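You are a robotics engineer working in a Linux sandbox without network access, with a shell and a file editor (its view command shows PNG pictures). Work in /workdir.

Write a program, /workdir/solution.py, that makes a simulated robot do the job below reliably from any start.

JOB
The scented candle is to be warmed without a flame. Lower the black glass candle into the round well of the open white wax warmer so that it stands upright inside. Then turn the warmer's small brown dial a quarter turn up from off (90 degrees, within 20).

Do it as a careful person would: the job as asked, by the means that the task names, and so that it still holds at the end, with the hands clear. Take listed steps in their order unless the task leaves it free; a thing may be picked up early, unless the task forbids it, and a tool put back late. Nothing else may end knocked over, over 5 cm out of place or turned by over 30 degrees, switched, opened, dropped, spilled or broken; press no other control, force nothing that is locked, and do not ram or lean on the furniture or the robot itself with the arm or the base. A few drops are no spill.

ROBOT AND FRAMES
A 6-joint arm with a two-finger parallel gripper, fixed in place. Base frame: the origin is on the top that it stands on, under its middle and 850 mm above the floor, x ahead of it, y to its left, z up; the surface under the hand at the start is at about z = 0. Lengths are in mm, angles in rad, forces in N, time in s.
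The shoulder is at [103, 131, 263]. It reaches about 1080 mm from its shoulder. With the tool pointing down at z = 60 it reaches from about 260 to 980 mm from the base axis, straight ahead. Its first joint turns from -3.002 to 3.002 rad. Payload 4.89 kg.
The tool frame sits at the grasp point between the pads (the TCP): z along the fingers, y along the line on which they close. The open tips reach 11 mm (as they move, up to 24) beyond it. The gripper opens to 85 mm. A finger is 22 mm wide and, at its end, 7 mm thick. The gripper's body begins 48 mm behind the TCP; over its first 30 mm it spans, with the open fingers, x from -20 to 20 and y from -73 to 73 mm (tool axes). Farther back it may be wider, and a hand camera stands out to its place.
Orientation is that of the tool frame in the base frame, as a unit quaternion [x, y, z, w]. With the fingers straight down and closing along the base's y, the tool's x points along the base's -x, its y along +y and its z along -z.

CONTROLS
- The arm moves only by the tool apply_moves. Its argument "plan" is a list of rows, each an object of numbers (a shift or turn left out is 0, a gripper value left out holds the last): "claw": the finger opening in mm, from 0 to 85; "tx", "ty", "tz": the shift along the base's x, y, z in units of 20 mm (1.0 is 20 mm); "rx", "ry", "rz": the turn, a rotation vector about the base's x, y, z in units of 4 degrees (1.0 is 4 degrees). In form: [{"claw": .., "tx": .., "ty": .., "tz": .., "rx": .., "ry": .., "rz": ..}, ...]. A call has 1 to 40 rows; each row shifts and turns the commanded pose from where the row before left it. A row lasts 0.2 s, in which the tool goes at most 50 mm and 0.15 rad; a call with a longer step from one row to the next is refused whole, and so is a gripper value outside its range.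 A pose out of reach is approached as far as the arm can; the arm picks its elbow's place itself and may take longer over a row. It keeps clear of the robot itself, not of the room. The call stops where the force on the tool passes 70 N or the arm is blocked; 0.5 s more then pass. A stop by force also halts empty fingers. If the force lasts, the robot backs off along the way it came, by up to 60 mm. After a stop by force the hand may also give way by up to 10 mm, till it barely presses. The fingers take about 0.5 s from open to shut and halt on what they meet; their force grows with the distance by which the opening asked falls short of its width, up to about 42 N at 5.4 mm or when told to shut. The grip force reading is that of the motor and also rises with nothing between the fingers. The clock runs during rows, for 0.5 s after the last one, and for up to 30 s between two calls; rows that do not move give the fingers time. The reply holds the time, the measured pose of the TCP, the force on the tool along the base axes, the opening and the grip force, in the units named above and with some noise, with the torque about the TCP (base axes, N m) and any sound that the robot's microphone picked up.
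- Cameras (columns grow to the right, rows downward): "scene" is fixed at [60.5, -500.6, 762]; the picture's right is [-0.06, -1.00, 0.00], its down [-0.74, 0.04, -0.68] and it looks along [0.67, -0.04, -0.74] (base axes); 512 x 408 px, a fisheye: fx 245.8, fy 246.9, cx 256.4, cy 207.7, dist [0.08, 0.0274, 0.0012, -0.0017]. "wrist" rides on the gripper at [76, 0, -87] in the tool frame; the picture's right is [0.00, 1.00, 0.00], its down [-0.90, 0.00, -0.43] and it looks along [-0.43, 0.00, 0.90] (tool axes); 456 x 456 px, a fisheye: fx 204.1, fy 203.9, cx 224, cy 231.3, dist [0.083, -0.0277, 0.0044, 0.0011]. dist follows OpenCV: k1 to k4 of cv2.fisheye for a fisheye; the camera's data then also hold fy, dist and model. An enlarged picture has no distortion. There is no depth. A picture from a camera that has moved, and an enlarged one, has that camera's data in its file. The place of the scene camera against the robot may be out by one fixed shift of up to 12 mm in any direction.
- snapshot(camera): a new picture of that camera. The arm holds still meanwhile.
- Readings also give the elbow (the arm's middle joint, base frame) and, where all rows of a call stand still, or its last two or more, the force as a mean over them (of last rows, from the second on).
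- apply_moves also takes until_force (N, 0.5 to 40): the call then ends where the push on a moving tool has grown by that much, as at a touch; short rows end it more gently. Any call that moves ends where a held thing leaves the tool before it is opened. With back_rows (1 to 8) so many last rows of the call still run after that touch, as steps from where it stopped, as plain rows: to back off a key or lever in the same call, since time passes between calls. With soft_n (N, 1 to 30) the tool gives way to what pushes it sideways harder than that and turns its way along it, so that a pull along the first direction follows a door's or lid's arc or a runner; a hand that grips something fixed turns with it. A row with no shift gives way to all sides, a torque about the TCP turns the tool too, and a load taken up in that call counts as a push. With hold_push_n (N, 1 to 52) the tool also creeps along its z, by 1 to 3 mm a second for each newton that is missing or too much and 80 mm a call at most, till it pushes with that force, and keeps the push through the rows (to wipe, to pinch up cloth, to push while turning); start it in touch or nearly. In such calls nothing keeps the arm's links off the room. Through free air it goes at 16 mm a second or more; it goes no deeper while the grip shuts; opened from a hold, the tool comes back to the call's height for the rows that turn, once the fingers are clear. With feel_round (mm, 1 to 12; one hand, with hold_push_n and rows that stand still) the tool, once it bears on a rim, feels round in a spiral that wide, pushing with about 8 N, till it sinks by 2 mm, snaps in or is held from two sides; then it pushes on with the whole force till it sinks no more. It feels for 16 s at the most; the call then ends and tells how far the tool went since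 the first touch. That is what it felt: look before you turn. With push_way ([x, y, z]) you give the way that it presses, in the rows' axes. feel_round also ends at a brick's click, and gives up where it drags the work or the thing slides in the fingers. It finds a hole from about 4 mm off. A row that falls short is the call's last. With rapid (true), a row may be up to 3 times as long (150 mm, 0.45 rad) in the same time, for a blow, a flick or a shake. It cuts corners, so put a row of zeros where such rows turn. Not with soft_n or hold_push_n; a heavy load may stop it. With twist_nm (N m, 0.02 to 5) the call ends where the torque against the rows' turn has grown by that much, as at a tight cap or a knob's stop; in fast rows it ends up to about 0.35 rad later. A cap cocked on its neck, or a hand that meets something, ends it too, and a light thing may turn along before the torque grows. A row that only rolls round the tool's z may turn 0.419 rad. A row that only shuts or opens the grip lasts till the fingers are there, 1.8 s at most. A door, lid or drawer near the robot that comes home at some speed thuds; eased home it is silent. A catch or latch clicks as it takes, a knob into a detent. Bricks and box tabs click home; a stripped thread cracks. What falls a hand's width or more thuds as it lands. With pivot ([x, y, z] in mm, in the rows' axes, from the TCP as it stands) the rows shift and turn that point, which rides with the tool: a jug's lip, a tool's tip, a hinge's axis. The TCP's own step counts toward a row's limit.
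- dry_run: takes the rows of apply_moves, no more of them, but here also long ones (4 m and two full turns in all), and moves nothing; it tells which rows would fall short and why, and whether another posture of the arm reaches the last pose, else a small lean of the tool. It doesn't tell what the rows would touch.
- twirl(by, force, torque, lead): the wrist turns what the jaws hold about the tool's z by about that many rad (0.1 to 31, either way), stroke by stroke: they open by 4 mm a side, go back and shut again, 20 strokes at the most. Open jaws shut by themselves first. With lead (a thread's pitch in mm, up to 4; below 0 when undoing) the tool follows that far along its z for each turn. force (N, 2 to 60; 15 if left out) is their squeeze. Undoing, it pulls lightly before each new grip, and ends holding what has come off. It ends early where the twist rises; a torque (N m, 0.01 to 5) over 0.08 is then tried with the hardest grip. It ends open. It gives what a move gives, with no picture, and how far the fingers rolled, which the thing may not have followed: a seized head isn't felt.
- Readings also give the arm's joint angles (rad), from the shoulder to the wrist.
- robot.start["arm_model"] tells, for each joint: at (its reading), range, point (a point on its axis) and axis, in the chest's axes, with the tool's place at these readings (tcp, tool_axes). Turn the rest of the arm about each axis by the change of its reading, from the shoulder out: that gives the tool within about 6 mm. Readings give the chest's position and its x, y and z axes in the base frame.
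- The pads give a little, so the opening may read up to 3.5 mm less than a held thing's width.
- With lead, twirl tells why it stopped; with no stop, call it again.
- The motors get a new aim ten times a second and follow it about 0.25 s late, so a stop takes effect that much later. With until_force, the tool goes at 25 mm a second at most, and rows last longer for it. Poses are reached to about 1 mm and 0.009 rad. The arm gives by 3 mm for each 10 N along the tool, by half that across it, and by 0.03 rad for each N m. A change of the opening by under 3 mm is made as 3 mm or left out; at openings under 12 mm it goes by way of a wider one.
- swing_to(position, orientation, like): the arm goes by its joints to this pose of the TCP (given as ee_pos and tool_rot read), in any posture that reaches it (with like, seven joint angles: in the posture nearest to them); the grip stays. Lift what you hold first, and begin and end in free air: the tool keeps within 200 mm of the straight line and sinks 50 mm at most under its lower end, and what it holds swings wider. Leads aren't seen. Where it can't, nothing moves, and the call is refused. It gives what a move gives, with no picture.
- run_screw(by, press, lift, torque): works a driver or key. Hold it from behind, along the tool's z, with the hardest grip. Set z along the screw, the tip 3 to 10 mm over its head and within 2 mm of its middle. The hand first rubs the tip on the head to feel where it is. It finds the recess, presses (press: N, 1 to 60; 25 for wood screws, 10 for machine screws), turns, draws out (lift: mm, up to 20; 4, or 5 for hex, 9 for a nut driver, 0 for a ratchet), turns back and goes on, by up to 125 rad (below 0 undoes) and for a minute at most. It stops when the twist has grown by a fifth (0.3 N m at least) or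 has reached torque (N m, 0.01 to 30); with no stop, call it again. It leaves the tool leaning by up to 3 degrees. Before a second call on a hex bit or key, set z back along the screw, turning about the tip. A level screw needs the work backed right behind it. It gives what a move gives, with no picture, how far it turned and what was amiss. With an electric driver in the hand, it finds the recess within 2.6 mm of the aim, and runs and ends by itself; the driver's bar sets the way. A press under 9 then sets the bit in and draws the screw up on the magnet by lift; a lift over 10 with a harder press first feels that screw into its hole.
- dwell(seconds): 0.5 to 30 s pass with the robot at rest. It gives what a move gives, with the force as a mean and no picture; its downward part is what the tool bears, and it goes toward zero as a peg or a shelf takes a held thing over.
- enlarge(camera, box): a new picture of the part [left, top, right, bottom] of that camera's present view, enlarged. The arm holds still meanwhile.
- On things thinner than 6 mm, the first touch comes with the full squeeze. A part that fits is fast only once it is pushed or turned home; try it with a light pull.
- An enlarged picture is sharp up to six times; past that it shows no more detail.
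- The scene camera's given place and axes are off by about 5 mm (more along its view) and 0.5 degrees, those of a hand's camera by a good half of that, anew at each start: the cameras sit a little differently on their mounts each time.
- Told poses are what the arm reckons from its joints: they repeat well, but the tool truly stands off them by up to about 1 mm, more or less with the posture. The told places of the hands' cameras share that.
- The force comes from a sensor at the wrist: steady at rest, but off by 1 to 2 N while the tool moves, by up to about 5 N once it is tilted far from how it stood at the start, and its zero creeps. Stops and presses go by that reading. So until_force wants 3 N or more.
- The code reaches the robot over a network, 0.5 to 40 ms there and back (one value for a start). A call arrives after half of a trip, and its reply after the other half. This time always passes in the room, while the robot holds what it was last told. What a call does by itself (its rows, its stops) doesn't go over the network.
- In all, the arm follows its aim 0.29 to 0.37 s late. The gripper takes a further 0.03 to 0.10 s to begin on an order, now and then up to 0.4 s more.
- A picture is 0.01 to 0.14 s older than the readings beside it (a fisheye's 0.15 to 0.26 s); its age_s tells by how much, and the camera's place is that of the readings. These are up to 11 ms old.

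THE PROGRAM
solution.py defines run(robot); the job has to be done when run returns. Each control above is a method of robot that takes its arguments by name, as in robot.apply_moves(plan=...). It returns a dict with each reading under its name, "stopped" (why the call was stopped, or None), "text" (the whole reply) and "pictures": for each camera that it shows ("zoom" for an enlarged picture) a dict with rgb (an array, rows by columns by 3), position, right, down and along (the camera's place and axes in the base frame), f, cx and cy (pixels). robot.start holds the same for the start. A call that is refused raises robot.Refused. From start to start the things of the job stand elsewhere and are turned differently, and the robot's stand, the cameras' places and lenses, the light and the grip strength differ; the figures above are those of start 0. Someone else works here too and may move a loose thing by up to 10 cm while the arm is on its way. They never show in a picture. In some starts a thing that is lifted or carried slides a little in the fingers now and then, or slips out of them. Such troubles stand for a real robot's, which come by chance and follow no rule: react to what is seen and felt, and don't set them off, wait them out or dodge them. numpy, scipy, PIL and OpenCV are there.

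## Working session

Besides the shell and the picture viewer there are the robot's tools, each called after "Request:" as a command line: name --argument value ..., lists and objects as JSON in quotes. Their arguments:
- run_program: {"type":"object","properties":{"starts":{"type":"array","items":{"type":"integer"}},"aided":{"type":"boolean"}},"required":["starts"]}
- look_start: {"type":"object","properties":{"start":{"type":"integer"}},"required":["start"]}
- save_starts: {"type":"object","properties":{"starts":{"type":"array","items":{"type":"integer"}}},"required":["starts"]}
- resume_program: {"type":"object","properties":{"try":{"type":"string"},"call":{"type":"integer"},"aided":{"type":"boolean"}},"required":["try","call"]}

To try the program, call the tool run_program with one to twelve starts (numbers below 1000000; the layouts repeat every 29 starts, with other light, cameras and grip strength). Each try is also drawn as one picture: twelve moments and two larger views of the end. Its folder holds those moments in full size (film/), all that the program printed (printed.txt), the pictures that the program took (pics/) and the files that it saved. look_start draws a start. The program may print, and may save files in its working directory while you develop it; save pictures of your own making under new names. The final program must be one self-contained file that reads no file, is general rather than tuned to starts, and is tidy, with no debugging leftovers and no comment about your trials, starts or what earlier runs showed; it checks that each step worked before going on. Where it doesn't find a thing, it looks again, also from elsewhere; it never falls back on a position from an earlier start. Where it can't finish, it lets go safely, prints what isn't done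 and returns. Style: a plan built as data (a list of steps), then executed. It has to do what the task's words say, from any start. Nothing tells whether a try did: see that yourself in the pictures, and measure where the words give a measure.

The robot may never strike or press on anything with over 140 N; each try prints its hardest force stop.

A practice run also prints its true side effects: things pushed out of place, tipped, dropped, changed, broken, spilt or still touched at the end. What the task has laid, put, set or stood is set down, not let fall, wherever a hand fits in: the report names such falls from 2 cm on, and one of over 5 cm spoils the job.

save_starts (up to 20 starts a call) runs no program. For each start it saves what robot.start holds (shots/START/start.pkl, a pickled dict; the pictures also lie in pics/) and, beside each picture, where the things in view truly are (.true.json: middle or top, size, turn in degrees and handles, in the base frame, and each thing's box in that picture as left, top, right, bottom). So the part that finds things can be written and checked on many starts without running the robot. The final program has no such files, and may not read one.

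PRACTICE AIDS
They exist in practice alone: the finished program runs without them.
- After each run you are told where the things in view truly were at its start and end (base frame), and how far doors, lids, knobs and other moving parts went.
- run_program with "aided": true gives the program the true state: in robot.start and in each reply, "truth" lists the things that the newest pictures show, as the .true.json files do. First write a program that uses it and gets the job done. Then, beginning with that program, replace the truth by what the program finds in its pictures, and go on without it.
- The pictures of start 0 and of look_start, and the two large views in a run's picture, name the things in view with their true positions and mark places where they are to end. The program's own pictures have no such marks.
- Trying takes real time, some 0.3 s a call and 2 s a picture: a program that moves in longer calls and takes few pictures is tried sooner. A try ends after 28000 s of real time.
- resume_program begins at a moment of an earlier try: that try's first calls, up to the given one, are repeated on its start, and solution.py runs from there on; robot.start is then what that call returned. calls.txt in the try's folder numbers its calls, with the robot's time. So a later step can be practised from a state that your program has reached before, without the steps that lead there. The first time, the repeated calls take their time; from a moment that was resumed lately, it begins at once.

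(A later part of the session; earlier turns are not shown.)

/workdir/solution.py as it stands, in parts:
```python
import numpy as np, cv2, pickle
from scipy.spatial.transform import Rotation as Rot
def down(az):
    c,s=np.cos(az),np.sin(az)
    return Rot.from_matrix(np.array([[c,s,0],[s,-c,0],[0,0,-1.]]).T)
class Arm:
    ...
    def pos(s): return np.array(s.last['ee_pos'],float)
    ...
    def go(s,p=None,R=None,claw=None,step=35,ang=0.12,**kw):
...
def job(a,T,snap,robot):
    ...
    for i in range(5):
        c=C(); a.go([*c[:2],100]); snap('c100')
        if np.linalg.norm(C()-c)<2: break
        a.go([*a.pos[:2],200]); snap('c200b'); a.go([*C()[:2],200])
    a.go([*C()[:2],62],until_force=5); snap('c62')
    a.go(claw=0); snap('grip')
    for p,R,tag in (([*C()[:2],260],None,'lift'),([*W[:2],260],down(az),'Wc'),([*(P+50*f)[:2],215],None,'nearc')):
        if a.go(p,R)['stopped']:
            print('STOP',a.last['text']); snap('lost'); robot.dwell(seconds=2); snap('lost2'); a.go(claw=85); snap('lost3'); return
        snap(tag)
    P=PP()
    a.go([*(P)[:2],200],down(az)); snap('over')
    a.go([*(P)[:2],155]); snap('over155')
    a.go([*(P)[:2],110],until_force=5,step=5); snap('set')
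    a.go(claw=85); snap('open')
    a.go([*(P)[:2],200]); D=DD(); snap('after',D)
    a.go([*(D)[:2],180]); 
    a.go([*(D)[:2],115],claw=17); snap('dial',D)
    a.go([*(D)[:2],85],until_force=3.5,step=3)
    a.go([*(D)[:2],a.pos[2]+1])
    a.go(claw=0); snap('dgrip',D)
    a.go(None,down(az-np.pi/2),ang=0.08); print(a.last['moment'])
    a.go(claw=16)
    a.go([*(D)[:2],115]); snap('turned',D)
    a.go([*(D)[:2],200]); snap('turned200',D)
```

Request:
run_program --starts '[1,2,15,17,21,26]' --aided true

```text
start 1: the program ran to its end; ended at 46 s after 54 calls; force stops 0; side effects: none; picture: runs/005_start1/film.png
truly, at the start (base frame, mm): scented candle middle [357.0, -249.0, 39.0], turned 72.0 degrees; wax pot top [783.0, -162.0, 60.0], turned -40.0 degrees; wax warmer dial middle [738.0, -258.0, 61.0], turned to 0.0 degrees (shut 0.0, open 180.0); brush soap bottle pump middle [670.0, -383.0, 171.0], slid to -0.0 (shut 0.0, open 13.0); cleaning tablet middle [497.0, -259.0, 7.0], turned -45.0 degrees; cleaning tablet middle [518.0, -281.0, 7.0], turned -45.0 degrees; cleaning tablet middle [540.0, -302.0, 7.0], turned -45.0 degrees; nail polish bottle middle [484.0, -201.0, 38.0], turned -25.0 degrees; nail polish bottle middle [460.0, -177.0, 38.0], turned -35.0 degrees; mouth guard dish middle [541.0, -258.0, 6.0], turned -45.0 degrees; nail polish bottle middle [435.0, -152.0, 38.0], turned -45.0 degrees; soaking cup middle [622.0, -339.0, 35.0], turned -45.0 degrees; brush soap bottle middle [675.0, -378.0, 73.0], turned -45.0 degrees; mouth guard middle [559.0, -240.0, 10.0], turned -45.0 degrees; nail polish bottle middle [414.0, -131.0, 38.0], turned -25.0 degrees; rinsing cup middle [654.0, -428.0, 30.0], turned -45.0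 degrees
truly, at the end (base frame, mm): scented candle middle [783.0, -163.0, 99.0], turned 77.0 degrees; wax warmer dial middle [738.0, -258.0, 61.0], turned to 89.5 degrees (shut 0.0, open 180.0); brush soap bottle pump middle [670.0, -383.0, 171.0], slid to -0.0 (shut 0.0, open 13.0); make-up brush middle [795.0, -393.0, 82.0], turned -45.0 degrees; make-up brush middle [755.0, -404.0, 82.0], turned -45.0 degrees; wax warmer lid middle [830.0, -106.0, 172.0], turned to 88.0 degrees (shut 0.0, open 88.0); wax warmer middle [764.0, -184.0, 49.0], turned -40.0 degrees; brush soap bottle middle [675.0, -378.0, 73.0], turned -45.0 degrees; make-up brush middle [784.0, -433.0, 82.0], turned -45.0 degrees; soaking cup middle [622.0, -339.0, 35.0], turned -45.0 degrees; brush pot middle [778.0, -410.0, 43.0], turned -45.0 degrees; brush washer start button middle [881.0, -338.0, 37.0], slid to -0.0 (shut 0.0, open 4.0); brush washer middle [897.0, -290.0, 63.0], turned -45.0 degrees; rinsing cup middle [654.0, -428.0, 30.0], turned -45.0 degrees; mouth guard middle [559.0, -240.0, 10.0], turned -45.0 degrees; wax warmer plug middle [946.0, -72.0, 150.0], turned -45.0 degrees
truly, parts that move: wax warmer dial turns from 0 (shut) to 180 (open) degrees: 0 at the start, 0 to 89.6 on the way, 89.5 at the end; brush soap bottle pump slides from 0 (shut) to 13 (open) mm: -0 at the start, -0 to -0 on the way, -0 at the end; wax warmer lid turns from 0 (shut) to 88 (open) degrees: 88 at the start, 88 to 88 on the way, 88 at the end; nail lamp sixty second button slides from 0 (shut) to 4 (open) mm: -0 at the start, -0 to -0 on the way, -0 at the end; brush washer start button slides from 0 (shut) to 4 (open) mm: -0 at the start, -0 to -0 on the way, -0 at the end
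-248.6, 259.3] [0.1, -0.4, -2.5] 70.4 26.5 None
   lift t 20.4 C [358.0, -249.0, 236.0] 0 P [783.0, -162.0, 60.0] dial 0.0
go [ 630.7 -320.5  260. ] -> [630.6, -321.4, 260.1] [-0.2, 0.0, -2.2] 70.4 26.6 None
   Wc t 22.8 C [631.0, -321.0, 237.0] 0 P [783.0, -162.0, 60.0] dial 0.0
go [ 750.9 -200.3  215. ] -> [751.0, -199.7, 214.8] [-0.5, -0.1, -2.4] 70.4 26.5 None
   nearc t 24.6 C [751.0, -200.0, 191.0] 0 P [783.0, -162.0, 60.0] dial 0.0
go [ 783. -162.  200.] -> [782.7, -162.4, 201.0] [-0.2, -0.4, -2.4] 70.4 26.1 None
   over t 25.7 C [783.0, -162.0, 177.0] 0 P [783.0, -162.0, 60.0] dial 0.0
go [ 783. -162.  155.] -> [782.5, -162.2, 154.4] [0.0, 0.1, -1.9] 70.4 26.3 None
   over155 t 26.7 C [782.0, -162.0, 131.0] 0 P [783.0, -162.0, 60.0] dial 0.0
go [ 783. -162.  110.] -> [783.3, -162.4, 122.6] [-0.2, 0.2, -2.4] 70.4 27.1 stopped in row 9: the force on the tool changed by as much as was asked; the commanded pose now lies on the row's line, as far along as the tool got
   set t 29.0 C [783.0, -163.0, 99.0] 0 P [783.0, -162.0, 60.0] dial 0.0
go None -> [783.3, -162.4, 122.6] [-0.2, 0.3, 0.1] 85.3 0.0 None
   open t 30.1 C [783.0, -163.0, 99.0] 0 P [783.0, -162.0, 60.0] dial 0.0
go [ 783. -162.  200.] -> [782.9, -162.1, 199.8] [0.4, -0.1, -0.4] 85.3 0.0 None
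   after t 31.3 C [783.0, -163.0, 99.0] 0 P [783.0, -162.0, 60.0] dial 0.0
go [ 738. -258.  180.] -> [737.9, -258.3, 180.0] [0.4, 0.1, 0.3] 85.3 0.0 None
go [ 738. -258.  115.] -> [738.0, -257.0, 114.8] [0.3, -0.2, 0.8] 17.2 0.0 None
   dial t 34.4 C [783.0, -163.0, 99.0] 0 P [783.0, -162.0, 60.0] dial 0.0
go [ 738. -258.   85.] -> [738.1, -258.1, 94.1] [-0.5, 0.2, 1.4] 17.2 0.2 stopped in row 10: the force on the tool changed by as much as was asked; the commanded pose now lies on the row's line, as far along as the tool got
go [ 738.  -258.    95.1] -> [738.0, -258.3, 94.9] [-0.1, -0.1, 0.4] 17.2 0.1 None
go None -> [737.9, -258.2, 95.0] [-0.9, 0.5, 0.6] 6.0 26.7 None
   dgrip t 38.6 C [783.0, -163.0, 99.0] 0 P [783.0, -162.0, 60.0] dial -0.0
go None -> [737.9, -258.3, 95.1] [0.2, -0.1, -0.1] 6.0 25.7 None
[-0.1, -0.16, 0.01]
go None -> [737.9, -258.3, 95.1] [0.1, 0.0, 0.3] 16.0 0.0 None
go [ 738. -258.  115.] -> [738.2, -257.4, 115.1] [-0.2, 0.3, -0.5] 16.0 0.0 None
   turned t 45.1 C [783.0, -163.0, 99.0] 0 P [783.0, -162.0, 60.0] dial 89.5
go [ 738. -258.  200.] -> [738.5, -258.6, 199.6] [0.0, 0.1, -0.5] 16.0 0.0 None
   turned200 t 46.4 C [783.0, -163.0, 99.0] 0 P [783.0, -162.0, 60.0] dial 89.5

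start 2: the program crashed; ended at 4 s after 3 calls; force stops 0; side effects: none; picture: runs/005_start2/film.png
truly, at the start (base frame, mm): scented candle middle [299.0, -310.0, 39.0], turned -64.0 degrees; nail lamp thirty second button middle [544.0, 11.0, 98.0], slid to -0.0 (shut 0.0, open 4.0); day cream jar middle [651.0, 61.0, 624.0], turned -45.0 degrees; nail lamp sixty second button middle [583.0, -29.0, 98.0], slid to -0.0 (shut 0.0, open 4.0); wax warmer lid middle [698.0, -98.0, 172.0], turned to 88.0 degrees (shut 0.0, open 88.0); clay mask tube middle [591.0, 101.0, 660.0], turned 141.0 degrees; cotton buds box middle [536.0, 171.0, 643.0], turned -47.0 degrees; nail lamp middle [583.0, 11.0, 48.0], turned -45.0 degrees; uv steriliser plug middle [607.0, 268.0, 150.0], turned -45.0 degrees; night cream jar middle [476.0, 233.0, 624.0], turned -47.0 degrees; nail lamp plug middle [776.0, 98.0, 150.0], turned -45.0 degrees; toothpaste tube middle [690.0, 5.0, 675.0], turned -50.0 degrees; uv steriliser start button middle [410.0, 85.0, 43.0], slid to -0.0 (shut 0.0, open 4.0); uv steriliser lid middle [402.0, 205.0, 64.0], turned to -0.0 degrees (shut 0.0, open 105.0); cotton pad pack middle [748.0, -32.0, 675.0], turned -45.0 degrees; nail tip stand middle [438.0, -56.0, 17.0], turned -45.0 degrees
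truly, at the end (base frame, mm): scented candle middle [299.0, -310.0, 39.0], turned -64.0 degrees; wax pot top [744.0, -156.0, 60.0], turned 38.0 degrees; nail polish bottle middle [484.0, -201.0, 38.0], turned -25.0 degrees; nail polish bottle middle [460.0, -177.0, 38.0], turned -35.0 degrees; cleaning tablet middle [497.0, -259.0, 7.0], turned -45.0 degrees; nail polish bottle middle [435.0, -152.0, 38.0], turned -45.0 degrees; cleaning tablet middle [518.0, -281.0, 7.0], turned -45.0 degrees; nail polish bottle middle [414.0, -131.0, 38.0], turned -25.0 degrees; brush soap bottle pump middle [670.0, -383.0, 171.0], slid to -0.0 (shut 0.0, open 13.0); cleaning tablet middle [540.0, -302.0, 7.0], turned -45.0 degrees; mouth guard dish middle [541.0, -258.0, 6.0], turned -45.0 degrees; mouth guard middle [559.0, -240.0, 10.0], turned -45.0 degrees; nail polish bottle middle [389.0, -106.0, 38.0], turned -35.0 degrees; nail tip stand middle [509.0, -127.0, 17.0], turned -45.0 degrees; soaking cup middle [622.0, -339.0, 35.0], turned -45.0 degrees; nail polish bottle middle [364.0, -81.0, 38.0], turned -45.0 degrees
truly, parts that move: nail lamp thirty second button slides from 0 (shut) to 4 (open) mm: -0 at the start, -0 to -0 on the way, -0 at the end; nail lamp sixty second button slides from 0 (shut) to 4 (open) mm: -0 at the start, -0 to -0 on the way, -0 at the end; wax warmer lid turns from 0 (shut) to 88 (open) degrees: 88 at the start, 88 to 88 on the way, 88 at the end; uv steriliser start button slides from 0 (shut) to 4 (open) mm: -0 at the start, -0 to -0 on the way, -0 at the end; uv steriliser lid turns from 0 (shut) to 105 (open) degrees: -0 at the start, -0 to -0 on the way, -0 at the end; brush soap bottle pump slides from 0 (shut) to 13 (open) mm: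 -0 at the start, -0 to -0 on the way, -0 at the end
go [533.9  32.9 260. ] -> [533.7, 32.7, 260.5] [-0.2, 0.5, -0.1] 85.1 0.0 None
go [ 436 -272  260] -> [435.3, -272.6, 258.6] [0.2, 0.6, -0.9] 85.1 0.1 None
Traceback (most recent call last):
  File "solution.py", line 37, in run
    try: job(a,T,snap,robot)
         ~~~^^^^^^^^^^^^^^^^
  File "solution.py", line 43, in job
    a.go([436,-272,260],down(A0)); snap('L2')
                                   ~~~~^^^^^^
  File "solution.py", line 31, in snap
    if 'scented candle' in T and 'wax pot' in T: print('  ',tag,'t',a.last['time'],'C',T['scented candle']['centre'],T['scented candle']['tilt'],'P',T['wax pot']['top'],'dial',T['wax warmer dial']['now'])
                                                                                                                                                                                ~^^^^^^^^^^^^^^^^^^^
KeyError: 'wax warmer dial'

start 15: the program ran to its end; ended at 49 s after 59 calls; force stops 0; side effects: none; picture: runs/005_start15/film.png
truly, at the start (base frame, mm): scented candle middle [544.0, -442.0, 39.0], turned 144.0 degrees; wax pot top [771.0, -134.0, 60.0], turned -45.0 degrees; wax warmer dial middle [718.0, -227.0, 61.0], turned to 0.0 degrees (shut 0.0, open 180.0); brush soap bottle pump middle [670.0, -383.0, 171.0], slid to -0.0 (shut 0.0, open 13.0); brush soap bottle middle [675.0, -378.0, 73.0], turned -45.0 degrees; cleaning tablet middle [540.0, -302.0, 7.0], turned -45.0 degrees; rinsing cup middle [654.0, -428.0, 30.0], turned -45.0 degrees; cleaning tablet middle [518.0, -281.0, 7.0], turned -45.0 degrees; soaking cup middle [622.0, -339.0, 35.0], turned -45.0 degrees; cleaning tablet middle [497.0, -259.0, 7.0], turned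 -45.0 degrees; make-up brush middle [755.0, -404.0, 82.0], turned -45.0 degrees; mouth guard dish middle [541.0, -258.0, 6.0], turned -45.0 degrees; nail polish bottle middle [484.0, -201.0, 38.0], turned -25.0 degrees; mouth guard middle [559.0, -240.0, 10.0], turned -45.0 degrees; nail polish bottle middle [460.0, -177.0, 38.0], turned -35.0 degrees; make-up brush middle [784.0, -433.0, 82.0], turned -45.0 degrees
truly, at the end (base frame, mm): scented candle middle [771.0, -134.0, 99.0], turned 144.0 degrees; wax pot top [771.0, -134.0, 60.0], turned -45.0 degrees; wax warmer dial middle [717.0, -226.0, 61.0], turned to 89.9 degrees (shut 0.0, open 180.0); brush soap bottle pump middle [670.0, -383.0, 171.0], slid to -0.0 (shut 0.0, open 13.0); wax warmer lid middle [823.0, -82.0, 172.0], turned to 88.0 degrees (shut 0.0, open 88.0); wax warmer middle [750.0, -155.0, 49.0], turned -45.0 degrees; make-up brush middle [755.0, -404.0, 82.0], turned -45.0 degrees; make-up brush middle [795.0, -393.0, 82.0], turned -45.0 degrees; brush soap bottle middle [675.0, -378.0, 73.0], turned -45.0 degrees; soaking cup middle [622.0, -339.0, 35.0], turned -45.0 degrees; make-up brush middle [784.0, -433.0, 82.0], turned -45.0 degrees; mouth guard middle [559.0, -240.0, 10.0], turned -45.0 degrees; brush pot middle [778.0, -410.0, 43.0], turned -45.0 degrees; brush washer middle [897.0, -290.0, 63.0], turned -45.0 degrees; nail lamp sixty second button middle [583.0, -29.0, 98.0], slid to -0.0 (shut 0.0, open 4.0); mouth guard dish middle [541.0, -258.0, 6.0], turned -45.0 degrees
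truly, parts that move: wax warmer dial turns from 0 (shut) to 180 (open) degrees: 0 at the start, 0 to 89.9 on the way, 89.9 at the end; brush soap bottle pump slides from 0 (shut) to 13 (open) mm: -0 at the start, -0 to -0 on the way, -0 at the end; wax warmer lid turns from 0 (shut) to 88 (open) degrees: 88 at the start, 88 to 88 on the way, 88 at the end; nail lamp sixty second button slides from 0 (shut) to 4 (open) mm: -0 at the start, -0 to -0 on the way, -0 at the end; brush washer start button slides from 0 (shut) to 4 (open) mm: -0 at the start, -0 to -0 on the way, -0 at the end; nail lamp thirty second button slides from 0 (shut) to 4 (open) mm: -0 at the start, -0 to -0 on the way, -0 at the end
, -392.5, 260.1] [0.9, 0.0, -3.5] 70.3 35.3 None
   lift t 23.9 C [555.0, -392.0, 237.0] 0 P [771.0, -134.0, 60.0] dial 0.0
go [ 615.4 -289.6  260. ] -> [615.5, -289.4, 259.7] [0.9, -0.6, -2.6] 70.3 34.8 None
   Wc t 25.5 C [615.0, -289.0, 236.0] 1 P [771.0, -134.0, 60.0] dial 0.0
go [ 735.6 -169.4  215. ] -> [735.5, -169.2, 215.3] [0.6, -0.3, -3.1] 70.3 35.7 None
   nearc t 27.4 C [735.0, -168.0, 192.0] 1 P [771.0, -134.0, 60.0] dial 0.0
go [ 771. -134.  200.] -> [771.2, -134.4, 199.9] [-0.5, 0.0, -3.3] 70.3 35.5 None
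   over t 28.5 C [771.0, -134.0, 176.0] 0 P [771.0, -134.0, 60.0] dial 0.0
go [ 771. -134.  155.] -> [771.1, -134.1, 155.0] [0.5, -0.2, -1.7] 70.3 36.1 None
   over155 t 29.6 C [771.0, -134.0, 132.0] 0 P [771.0, -134.0, 60.0] dial 0.0
go [ 771. -134.  110.] -> [771.3, -134.3, 122.3] [-0.2, -0.4, -1.0] 70.3 35.3 stopped in row 10: the force on the tool changed by as much as was asked; the commanded pose now lies on the row's line, as far along as the tool got
   set t 32.0 C [771.0, -134.0, 99.0] 0 P [771.0, -134.0, 60.0] dial 0.0
go None -> [771.2, -134.3, 122.3] [-0.4, -0.3, 0.6] 85.2 0.1 None
   open t 33.1 C [771.0, -134.0, 99.0] 0 P [771.0, -134.0, 60.0] dial 0.0
go [ 771. -134.  200.] -> [771.0, -133.7, 200.3] [0.3, -0.6, -1.1] 85.2 0.1 None
   after t 34.4 C [771.0, -134.0, 99.0] 0 P [771.0, -134.0, 60.0] dial 0.0
go [ 718. -227.  180.] -> [718.0, -227.1, 180.2] [0.7, -0.7, -0.2] 85.2 0.0 None
go [ 718. -227.  115.] -> [717.9, -226.6, 114.1] [0.3, 0.3, 0.1] 17.6 0.1 None
   dial t 37.0 C [771.0, -134.0, 99.0] 0 P [771.0, -134.0, 60.0] dial 0.0
go [ 718. -227.   85.] -> [718.2, -227.1, 94.2] [0.5, -0.3, 1.5] 17.6 0.2 stopped in row 9: the force on the tool changed by as much as was asked; the commanded pose now lies on the row's line, as far along as the tool got
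go [ 718.  -227.    95.2] -> [718.4, -227.1, 95.1] [0.9, -0.3, 0.7] 17.6 0.1 None
go None -> [718.1, -226.9, 95.2] [0.3, 0.2, 0.8] 6.0 35.9 None
   dgrip t 41.3 C [771.0, -134.0, 99.0] 0 P [771.0, -134.0, 60.0] dial 0.0
go None -> [717.9, -227.3, 95.2] [0.4, -1.2, 0.9] 6.0 35.3 None
[0.15, 0.17, 0.02]
go None -> [717.9, -227.3, 95.1] [0.3, -0.8, 0.6] 16.1 0.1 None
go [ 718. -227.  115.] -> [717.6, -227.1, 115.0] [0.1, -0.6, -0.3] 16.1 0.0 None
   turned t 47.9 C [771.0, -134.0, 99.0] 0 P [771.0, -134.0, 60.0] dial 89.9
go [ 718. -227.  200.] -> [718.3, -226.6, 200.2] [0.5, -0.1, -0.8] 16.1 0.1 None
   turned200 t 49.2 C [771.0, -134.0, 99.0] 0 P [771.0, -134.0, 60.0] dial 89.9

start 17: the program ran to its end; ended at 55 s after 59 calls; force stops 0; side effects: none; picture: runs/005_start17/film.png
truly, at the start (base frame, mm): scented candle middle [446.0, -328.0, 39.0], turned 136.0 degrees; wax pot top [739.0, -125.0, 60.0], turned 35.0 degrees; wax warmer dial middle [822.0, -193.0, 61.0], turned to 0.0 degrees (shut 0.0, open 180.0); uv steriliser lid middle [402.0, 205.0, 64.0], turned to -0.0 degrees (shut 0.0, open 105.0); uv steriliser start button middle [410.0, 85.0, 43.0], slid to -0.0 (shut 0.0, open 4.0); nail lamp thirty second button middle [544.0, 11.0, 98.0], slid to -0.0 (shut 0.0, open 4.0); uv steriliser plug middle [607.0, 268.0, 150.0], turned -45.0 degrees; uv steriliser middle [388.0, 190.0, 29.0], turned -45.0 degrees; pocket comb middle [315.0, 61.0, 7.0], turned -45.0 degrees; tweezers middle [255.0, 57.0, 8.0], turned -45.0 degrees; grooming tray middle [283.0, 28.0, 6.0], turned -45.0 degrees; ultrasonic cleaner start button middle [194.0, 304.0, 78.0], slid to -0.0 (shut 0.0, open 4.0); nail lamp middle [583.0, 11.0,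 48.0], turned -45.0 degrees; nail polish bottle middle [364.0, -81.0, 38.0], turned -45.0 degrees; tongue scraper middle [255.0, -3.0, 7.0], turned -45.0 degrees; nail tip stand middle [438.0, -56.0, 17.0], turned -45.0 degrees
truly, at the end (base frame, mm): scented candle middle [738.0, -125.0, 99.0], turned -142.0 degrees; wax pot top [739.0, -126.0, 60.0], turned 35.0 degrees; wax warmer dial middle [821.0, -194.0, 61.0], turned to 90.0 degrees (shut 0.0, open 180.0); wax warmer plug middle [946.0, -72.0, 150.0], turned -45.0 degrees; wax warmer lid middle [697.0, -66.0, 172.0], turned to 87.8 degrees (shut 0.0, open 88.0); wax warmer middle [756.0, -150.0, 49.0], turned 35.0 degrees; wax warmer cord middle [829.0, -53.0, 53.0]; brush washer middle [897.0, -290.0, 63.0], turned -45.0 degrees; make-up brush middle [795.0, -393.0, 82.0], turned -45.0 degrees; brush washer start button middle [881.0, -338.0, 37.0], slid to -0.0 (shut 0.0, open 4.0); make-up brush middle [755.0, -404.0, 82.0], turned -45.0 degrees; brush soap bottle pump middle [670.0, -383.0, 171.0], slid to -0.0 (shut 0.0, open 13.0); brush washer plug middle [1074.0, -199.0, 150.0], turned -45.0 degrees; make-up brush middle [784.0, -433.0, 82.0], turned -45.0 degrees; brush washer cord middle [1028.0, -211.0, 29.0]; brush soap bottle middle [675.0, -378.0, 73.0], turned -45.0 degrees
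truly, parts that move: wax warmer dial turns from 0 (shut) to 180 (open) degrees: 0 at the start, 0 to 90 on the way, 90 at the end; uv steriliser lid turns from 0 (shut) to 105 (open) degrees: -0 at the start, -0 to -0 on the way, -0 at the end; uv steriliser start button slides from 0 (shut) to 4 (open) mm: -0 at the start, -0 to -0 on the way, -0 at the end; nail lamp thirty second button slides from 0 (shut) to 4 (open) mm: -0 at the start, -0 to -0 on the way, -0 at the end; ultrasonic cleaner start button slides from 0 (shut) to 4 (open) mm: -0 at the start, -0 to -0 on the way, -0 at the end; brush soap bottle pump slides from 0 (shut) to 13 (open) mm: -0 at the start, -0 to -0 on the way, -0 at the end; wax warmer lid turns from 0 (shut) to 88 (open) degrees: 87.8 at the start, 87.8 to 87.9 on the way, 87.8 at the end; nail lamp sixty second button slides from 0 (shut) to 4 (open) mm: -0 at the start, -0 to -0 on the way, -0 at the end
 260.] -> [379.7, -367.9, 259.6] [0.4, 0.4, -2.7] 71.2 27.7 None
   lift t 27.9 C [380.0, -368.0, 235.0] 0 P [739.0, -125.0, 60.0] dial 0.0
go [ 647.5 -286.2  260. ] -> [647.7, -286.5, 259.5] [0.2, -0.1, -2.1] 71.2 27.3 None
   Wc t 31.0 C [647.0, -287.0, 235.0] 0 P [739.0, -125.0, 60.0] dial 0.0
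go [ 767.7 -166.   215. ] -> [767.4, -165.5, 214.5] [0.1, -0.1, -2.2] 71.2 27.1 None
   nearc t 32.9 C [766.0, -166.0, 190.0] 0 P [739.0, -125.0, 60.0] dial 0.0
go [ 739. -125.  200.] -> [738.9, -125.3, 200.5] [0.4, 0.1, -2.3] 71.2 27.0 None
   over t 33.9 C [738.0, -125.0, 176.0] 0 P [739.0, -125.0, 60.0] dial 0.0
go [ 739. -125.  155.] -> [739.2, -125.0, 155.0] [0.4, 0.0, -2.2] 71.2 27.7 None
   over155 t 35.0 C [738.0, -125.0, 131.0] 0 P [739.0, -125.0, 60.0] dial 0.0
go [ 739. -125.  110.] -> [739.2, -125.2, 123.5] [0.9, 0.8, -1.5] 71.2 27.9 stopped in row 9: the force on the tool changed by as much as was asked; the commanded pose now lies on the row's line, as far along as the tool got
   set t 37.4 C [738.0, -125.0, 99.0] 0 P [739.0, -125.0, 60.0] dial 0.0
go None -> [739.3, -125.2, 123.5] [0.5, 0.6, 0.8] 85.2 0.1 None
   open t 38.5 C [738.0, -125.0, 99.0] 0 P [739.0, -125.0, 60.0] dial 0.0
go [ 739. -125.  200.] -> [738.8, -125.0, 200.0] [0.5, 0.4, -0.1] 85.2 0.1 None
   after t 39.7 C [738.0, -125.0, 99.0] 0 P [739.0, -125.0, 60.0] dial 0.0
go [ 822. -193.  180.] -> [822.4, -193.2, 179.9] [0.3, 0.7, 0.0] 85.2 0.0 None
go [ 822. -193.  115.] -> [821.5, -192.4, 115.3] [0.8, 0.7, 0.2] 16.8 0.1 None
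   dial t 42.8 C [738.0, -125.0, 99.0] 0 P [739.0, -125.0, 60.0] dial 0.0
go [ 822. -193.   85.] -> [822.3, -193.9, 95.4] [1.1, 0.2, 1.1] 17.2 0.3 stopped in row 10: the force on the tool changed by as much as was asked; the commanded pose now lies on the row's line, as far along as the tool got
go [ 822.  -193.    96.4] -> [821.6, -192.6, 96.3] [0.5, 0.3, 0.2] 16.8 0.1 None
go None -> [821.8, -192.6, 96.4] [1.4, 0.2, 0.8] 6.0 27.9 None
   dgrip t 47.2 C [738.0, -125.0, 99.0] 0 P [739.0, -126.0, 60.0] dial 0.1
go None -> [821.7, -192.6, 96.4] [0.3, -0.1, 0.2] 6.0 26.7 None
[0.1, 0.0, 0.01]
go None -> [821.7, -192.6, 96.3] [0.5, 0.0, 0.1] 16.0 0.1 None
go [ 822. -193.  115.] -> [822.5, -192.9, 115.0] [0.1, 0.6, -0.1] 16.0 0.1 None
   turned t 53.8 C [738.0, -125.0, 99.0] 0 P [739.0, -126.0, 60.0] dial 90.0
go [ 822. -193.  200.] -> [821.4, -193.2, 200.2] [0.4, -0.2, 0.1] 16.0 0.0 None
   turned200 t 55.1 C [738.0, -125.0, 99.0] 0 P [739.0, -126.0, 60.0] dial 90.0

start 21: the program ran to its end; ended at 57 s after 59 calls; force stops 0; side effects: none; picture: runs/005_start21/film.png
truly, at the start (base frame, mm): scented candle middle [489.0, -358.0, 39.0], turned 44.0 degrees; wax pot top [752.0, -142.0, 60.0], turned -135.0 degrees; wax warmer dial middle [659.0, -88.0, 61.0], turned to 0.0 degrees (shut 0.0, open 180.0); day cream jar middle [615.0, 97.0, 624.0], turned -45.0 degrees; serum bottle middle [741.0, -50.0, 655.0], turned -40.0 degrees; toothpaste tube middle [655.0, 41.0, 675.0], turned -50.0 degrees; nail lamp sixty second button middle [548.0, 7.0, 98.0], slid to -0.0 (shut 0.0, open 4.0); serum bottle middle [686.0, 74.0, 655.0], turned -41.0 degrees; cotton pad pack middle [712.0, 3.0, 675.0], turned -45.0 degrees; wax warmer lid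 middle [803.0, -194.0, 172.0], turned to 87.9 degrees (shut 0.0, open 88.0); night cream jar middle [663.0, 146.0, 624.0], turned -47.0 degrees; nail lamp thirty second button middle [508.0, 46.0, 98.0], slid to -0.0 (shut 0.0, open 4.0); nail lamp plug middle [741.0, 133.0, 150.0], turned -45.0 degrees; clay mask tube middle [556.0, 137.0, 660.0], turned 141.0 degrees; serum bottle middle [838.0, -56.0, 655.0], turned 47.0 degrees; brush soap bottle pump middle [635.0, -348.0, 171.0], slid to -0.0 (shut 0.0, open 13.0)
truly, at the end (base frame, mm): scented candle middle [751.0, -142.0, 99.0], turned -50.0 degrees; wax pot top [752.0, -142.0, 60.0], turned -135.0 degrees; wax warmer dial middle [659.0, -88.0, 61.0], turned to 89.6 degrees (shut 0.0, open 180.0); nail lamp sixty second button middle [548.0, 7.0, 98.0], slid to -0.0 (shut 0.0, open 4.0); wax warmer lid middle [803.0, -194.0, 172.0], turned to 87.9 degrees (shut 0.0, open 88.0); wax warmer middle [731.0, -121.0, 49.0], turned -135.0 degrees; nail lamp middle [548.0, 46.0, 48.0], turned -45.0 degrees; nail lamp thirty second button middle [508.0, 46.0, 98.0], slid to -0.0 (shut 0.0, open 4.0); nail lamp plug middle [741.0, 133.0, 150.0], turned -45.0 degrees; wax warmer cord middle [852.0, -137.0, 53.0]; wax warmer plug middle [911.0, -36.0, 150.0], turned -45.0 degrees; mouth guard middle [523.0, -205.0, 10.0], turned -45.0 degrees; nail tip stand middle [474.0, -92.0, 17.0], turned -45.0 degrees; brush soap bottle pump middle [635.0, -348.0, 171.0], slid to -0.0 (shut 0.0, open 13.0); nail lamp cord middle [695.0, 118.0, 29.0]; mouth guard dish middle [506.0, -223.0, 6.0], turned -45.0 degrees
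truly, parts that move: wax warmer dial turns from 0 (shut) to 180 (open) degrees: 0 at the start, 0 to 89.6 on the way, 89.6 at the end; nail lamp sixty second button slides from 0 (shut) to 4 (open) mm: -0 at the start, -0 to -0 on the way, -0 at the end; wax warmer lid turns from 0 (shut) to 88 (open) degrees: 87.9 at the start, 87.9 to 87.9 on the way, 87.9 at the end; nail lamp thirty second button slides from 0 (shut) to 4 (open) mm: -0 at the start, -0 to -0 on the way, -0 at the end; brush soap bottle pump slides from 0 (shut) to 13 (open) mm: -0 at the start, -0 to -0 on the way, -0 at the end; brush washer start button slides from 0 (shut) to 4 (open) mm: -0 at the start, -0 to -0 on the way, -0 at the end
o [ 440. -341.  260.] -> [439.2, -340.6, 260.5] [0.2, 0.2, -2.6] 71.1 21.9 None
   lift t 29.7 C [439.0, -341.0, 237.0] 0 P [752.0, -142.0, 60.0] dial 0.0
go [ 596.4 -226.9  260. ] -> [596.1, -227.7, 259.9] [0.1, -0.1, -2.7] 71.1 21.3 None
   Wc t 33.2 C [596.0, -227.0, 234.0] 0 P [752.0, -142.0, 60.0] dial 0.0
go [ 716.6 -106.6  215. ] -> [716.5, -105.7, 214.8] [0.4, -0.1, -2.4] 71.1 22.1 None
   nearc t 35.1 C [716.0, -105.0, 189.0] 0 P [752.0, -142.0, 60.0] dial 0.0
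go [ 752. -142.  200.] -> [752.7, -142.2, 200.0] [0.2, 0.0, -2.0] 71.1 21.3 None
   over t 36.2 C [752.0, -142.0, 174.0] 0 P [752.0, -142.0, 60.0] dial 0.0
go [ 752. -142.  155.] -> [751.4, -142.2, 155.4] [0.4, -0.1, -2.1] 71.1 21.4 None
   over155 t 37.3 C [751.0, -142.0, 130.0] 0 P [752.0, -142.0, 60.0] dial 0.0
go [ 752. -142.  110.] -> [751.8, -142.6, 124.7] [0.8, 0.3, -1.6] 71.1 21.5 stopped in row 9: the force on the tool changed by as much as was asked; the commanded pose now lies on the row's line, as far along as the tool got
   set t 39.7 C [752.0, -142.0, 99.0] 0 P [752.0, -142.0, 60.0] dial 0.0
go None -> [751.7, -142.6, 124.7] [0.6, 0.0, 0.3] 85.3 0.0 None
   open t 40.8 C [751.0, -142.0, 99.0] 0 P [752.0, -142.0, 60.0] dial 0.0
go [ 752. -142.  200.] -> [752.4, -141.7, 200.2] [0.3, -0.1, -0.3] 85.3 0.1 None
   after t 42.1 C [751.0, -142.0, 99.0] 0 P [752.0, -142.0, 60.0] dial 0.0
go [659. -88. 180.] -> [659.3, -87.9, 180.1] [0.2, 0.0, 0.1] 85.3 0.1 None
go [659. -88. 115.] -> [658.8, -88.1, 114.9] [0.6, -0.2, 0.1] 17.7 0.0 None
   dial t 44.7 C [751.0, -142.0, 99.0] 0 P [752.0, -142.0, 60.0] dial 0.0
go [659. -88.  85.] -> [658.7, -88.2, 93.7] [0.3, -0.2, 1.1] 17.7 0.5 stopped in row 9: the force on the tool changed by as much as was asked; the commanded pose now lies on the row's line, as far along as the tool got
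go [659.  -88.   94.7] -> [658.8, -88.1, 94.5] [0.2, -0.3, 0.0] 17.7 0.1 None
go None -> [659.1, -88.2, 94.6] [-2.3, -0.7, 1.2] 6.1 21.5 None
   dgrip t 49.2 C [751.0, -142.0, 99.0] 0 P [752.0, -142.0, 60.0] dial -0.0
go None -> [659.2, -88.0, 94.7] [0.2, -0.7, 0.5] 6.1 21.3 None
[0.07, 0.05, 0.02]
go None -> [659.2, -88.0, 94.6] [0.5, -0.4, -0.1] 16.0 0.0 None
go [659. -88. 115.] -> [659.3, -88.1, 115.5] [0.2, -0.4, -0.3] 16.0 0.0 None
   turned t 55.9 C [751.0, -142.0, 99.0] 0 P [752.0, -142.0, 60.0] dial 89.6
go [659. -88. 200.] -> [658.9, -87.9, 200.0] [0.5, -0.1, 0.1] 16.0 0.1 None
   turned200 t 57.2 C [751.0, -142.0, 99.0] 0 P [752.0, -142.0, 60.0] dial 89.6

start 26: the program ran to its end; ended at 55 s after 59 calls; force stops 0; side effects: none; picture: runs/005_start26/film.png
truly, at the start (base frame, mm): scented candle middle [297.0, -191.0, 39.0], turned 156.0 degrees; wax pot top [774.0, -188.0, 60.0], turned -141.0 degrees; wax warmer dial middle [688.0, -125.0, 61.0], turned to 0.0 degrees (shut 0.0, open 180.0); nail lamp sixty second button middle [583.0, -29.0, 98.0], slid to -0.0 (shut 0.0, open 4.0); nail lamp thirty second button middle [544.0, 11.0, 98.0], slid to -0.0 (shut 0.0, open 4.0); serum bottle middle [776.0, -85.0, 655.0], turned -40.0 degrees; brush soap bottle pump middle [670.0, -383.0, 171.0], slid to -0.0 (shut 0.0, open 13.0); cotton pad pack middle [748.0, -32.0, 675.0], turned -45.0 degrees; wax warmer lid middle [820.0, -244.0, 172.0], turned to 87.5 degrees (shut 0.0, open 88.0); nail lamp middle [583.0, 11.0, 48.0], turned -45.0 degrees; nail polish bottle middle [484.0, -201.0, 38.0], turned -25.0 degrees; nail tip stand middle [509.0, -127.0, 17.0], turned -45.0 degrees; nail polish bottle middle [460.0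, -177.0, 38.0], turned -35.0 degrees; nail polish bottle middle [435.0, -152.0, 38.0], turned -45.0 degrees; nail polish bottle middle [414.0, -131.0, 38.0], turned -25.0 degrees; nail lamp plug middle [776.0, 98.0, 150.0], turned -45.0 degrees
truly, at the end (base frame, mm): scented candle middle [774.0, -188.0, 99.0], turned 61.0 degrees; wax pot top [774.0, -188.0, 60.0], turned -141.0 degrees; wax warmer dial middle [688.0, -125.0, 61.0], turned to 90.0 degrees (shut 0.0, open 180.0); nail lamp sixty second button middle [583.0, -29.0, 98.0], slid to -0.0 (shut 0.0, open 4.0); wax warmer lid middle [819.0, -244.0, 172.0], turned to 87.5 degrees (shut 0.0, open 88.0); wax warmer middle [755.0, -164.0, 49.0], turned -141.0 degrees; nail lamp thirty second button middle [544.0, 11.0, 98.0], slid to -0.0 (shut 0.0, open 4.0); nail lamp middle [583.0, 11.0, 48.0], turned -45.0 degrees; nail lamp plug middle [776.0, 98.0, 150.0], turned -45.0 degrees; wax warmer cord middle [874.0, -172.0, 57.0]; mouth guard middle [559.0, -240.0, 10.0], turned -45.0 degrees; nail tip stand middle [509.0, -127.0, 17.0], turned -45.0 degrees; brush soap bottle pump middle [670.0, -383.0, 171.0], slid to -0.0 (shut 0.0, open 13.0); wax warmer plug middle [946.0, -72.0, 150.0], turned -45.0 degrees; nail lamp cord middle [730.0, 83.0, 29.0]; nail polish bottle middle [484.0, -201.0, 38.0], turned -25.0 degrees
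truly, parts that move: wax warmer dial turns from 0 (shut) to 180 (open) degrees: 0 at the start, 0 to 90 on the way, 90 at the end; nail lamp sixty second button slides from 0 (shut) to 4 (open) mm: -0 at the start, -0 to -0 on the way, -0 at the end; nail lamp thirty second button slides from 0 (shut) to 4 (open) mm: -0 at the start, -0 to -0 on the way, -0 at the end; brush soap bottle pump slides from 0 (shut) to 13 (open) mm: -0 at the start, -0 to -0 on the way, -0 at the end; wax warmer lid turns from 0 (shut) to 88 (open) degrees: 87.5 at the start, 87.5 to 87.5 on the way, 87.5 at the end; brush washer start button slides from 0 (shut) to 4 (open) mm: -0 at the start, -0 to -0 on the way, -0 at the end
-> [298.8, -251.1, 259.9] [1.3, 0.4, -3.0] 70.7 38.6 None
   lift t 28.2 C [299.0, -251.0, 236.0] 0 P [774.0, -188.0, 60.0] dial 0.0
go [ 610.4 -256.1  260. ] -> [611.4, -257.0, 259.3] [0.1, -0.1, -2.5] 70.7 39.7 None
   Wc t 31.7 C [612.0, -257.0, 235.0] 0 P [774.0, -188.0, 60.0] dial 0.0
go [ 742.5 -149.1  215. ] -> [742.6, -148.8, 215.0] [0.7, 0.2, -2.4] 70.7 39.4 None
   nearc t 33.6 C [743.0, -149.0, 191.0] 0 P [774.0, -188.0, 60.0] dial 0.0
go [ 774. -188.  200.] -> [774.3, -188.7, 199.9] [0.4, 0.2, -3.1] 70.7 39.2 None
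   over t 34.6 C [774.0, -188.0, 176.0] 0 P [774.0, -188.0, 60.0] dial 0.0
go [ 774. -188.  155.] -> [773.9, -187.4, 155.0] [0.2, 0.4, -2.2] 70.7 39.1 None
   over155 t 35.7 C [774.0, -187.0, 131.0] 1 P [774.0, -188.0, 60.0] dial 0.0
go [ 774. -188.  110.] -> [773.7, -188.7, 122.9] [1.1, 0.2, -2.3] 70.7 39.9 stopped in row 10: the force on the tool changed by as much as was asked; the commanded pose now lies on the row's line, as far along as the tool got
   set t 38.2 C [774.0, -188.0, 99.0] 0 P [774.0, -188.0, 60.0] dial 0.0
go None -> [773.7, -188.6, 122.9] [1.1, 0.3, -0.2] 84.8 0.1 None
   open t 39.3 C [774.0, -188.0, 99.0] 0 P [774.0, -188.0, 60.0] dial 0.0
go [ 774. -188.  200.] -> [774.6, -187.8, 200.5] [0.6, 0.7, -0.9] 84.8 0.2 None
   after t 40.5 C [774.0, -188.0, 99.0] 0 P [774.0, -188.0, 60.0] dial 0.0
go [ 688. -125.  180.] -> [687.0, -124.8, 179.7] [0.6, 0.7, -0.2] 84.8 0.1 None
go [ 688. -125.  115.] -> [688.0, -125.5, 115.0] [0.4, 0.5, 0.7] 17.2 0.0 None
   dial t 43.1 C [774.0, -188.0, 99.0] 0 P [774.0, -188.0, 60.0] dial 0.0
go [ 688. -125.   85.] -> [688.6, -125.4, 93.9] [0.8, 0.5, 0.7] 17.2 0.2 stopped in row 10: the force on the tool changed by as much as was asked; the commanded pose now lies on the row's line, as far along as the tool got
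go [ 688.  -125.    94.9] -> [687.7, -125.2, 95.2] [0.8, 0.4, 0.3] 17.2 0.1 None
go None -> [687.5, -125.3, 95.3] [-0.4, 0.0, 0.4] 6.0 38.6 None
   dgrip t 47.5 C [774.0, -188.0, 99.0] 0 P [774.0, -188.0, 60.0] dial -0.0
go None -> [687.5, -125.1, 95.3] [0.2, 0.6, 0.3] 6.0 38.4 None
[-0.26, 0.14, 0.03]
go None -> [687.5, -125.1, 95.3] [0.1, 0.4, 0.2] 16.1 0.1 None
go [ 688. -125.  115.] -> [688.2, -124.4, 115.3] [0.4, 0.1, -0.7] 16.1 0.0 None
   turned t 54.1 C [774.0, -188.0, 99.0] 0 P [774.0, -188.0, 60.0] dial 90.0
go [ 688. -125.  200.] -> [688.4, -125.6, 199.4] [0.3, -0.1, -0.6] 16.1 0.1 None
   turned200 t 55.4 C [774.0, -188.0, 99.0] 0 P [774.0, -188.0, 60.0] dial 90.0
```

```bash
cd /workdir; python - <<'E'
s=open('solution.py').read()
s=s.replace("if 'scented candle' in T and 'wax pot' in T:","if 'scented candle' in T and 'wax pot' in T and 'wax warmer dial' in T:")
s=s.replace("import numpy as np, cv2, pickle\n","import numpy as np, cv2, pickle\n_p=print\ndef print(*a):\n    _p(*a,file=open('trace.txt','a'))\n")
s=s.replace("print('STOP',","_p('STOP',tag);print('STOP',")
s=s.replace("    a.go([*(D)[:2],a.pos[2]+1])\n","")
open('solution.py','w').write(s); open('aided.py','w').write(s)
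E
```

```text
(no output)
```

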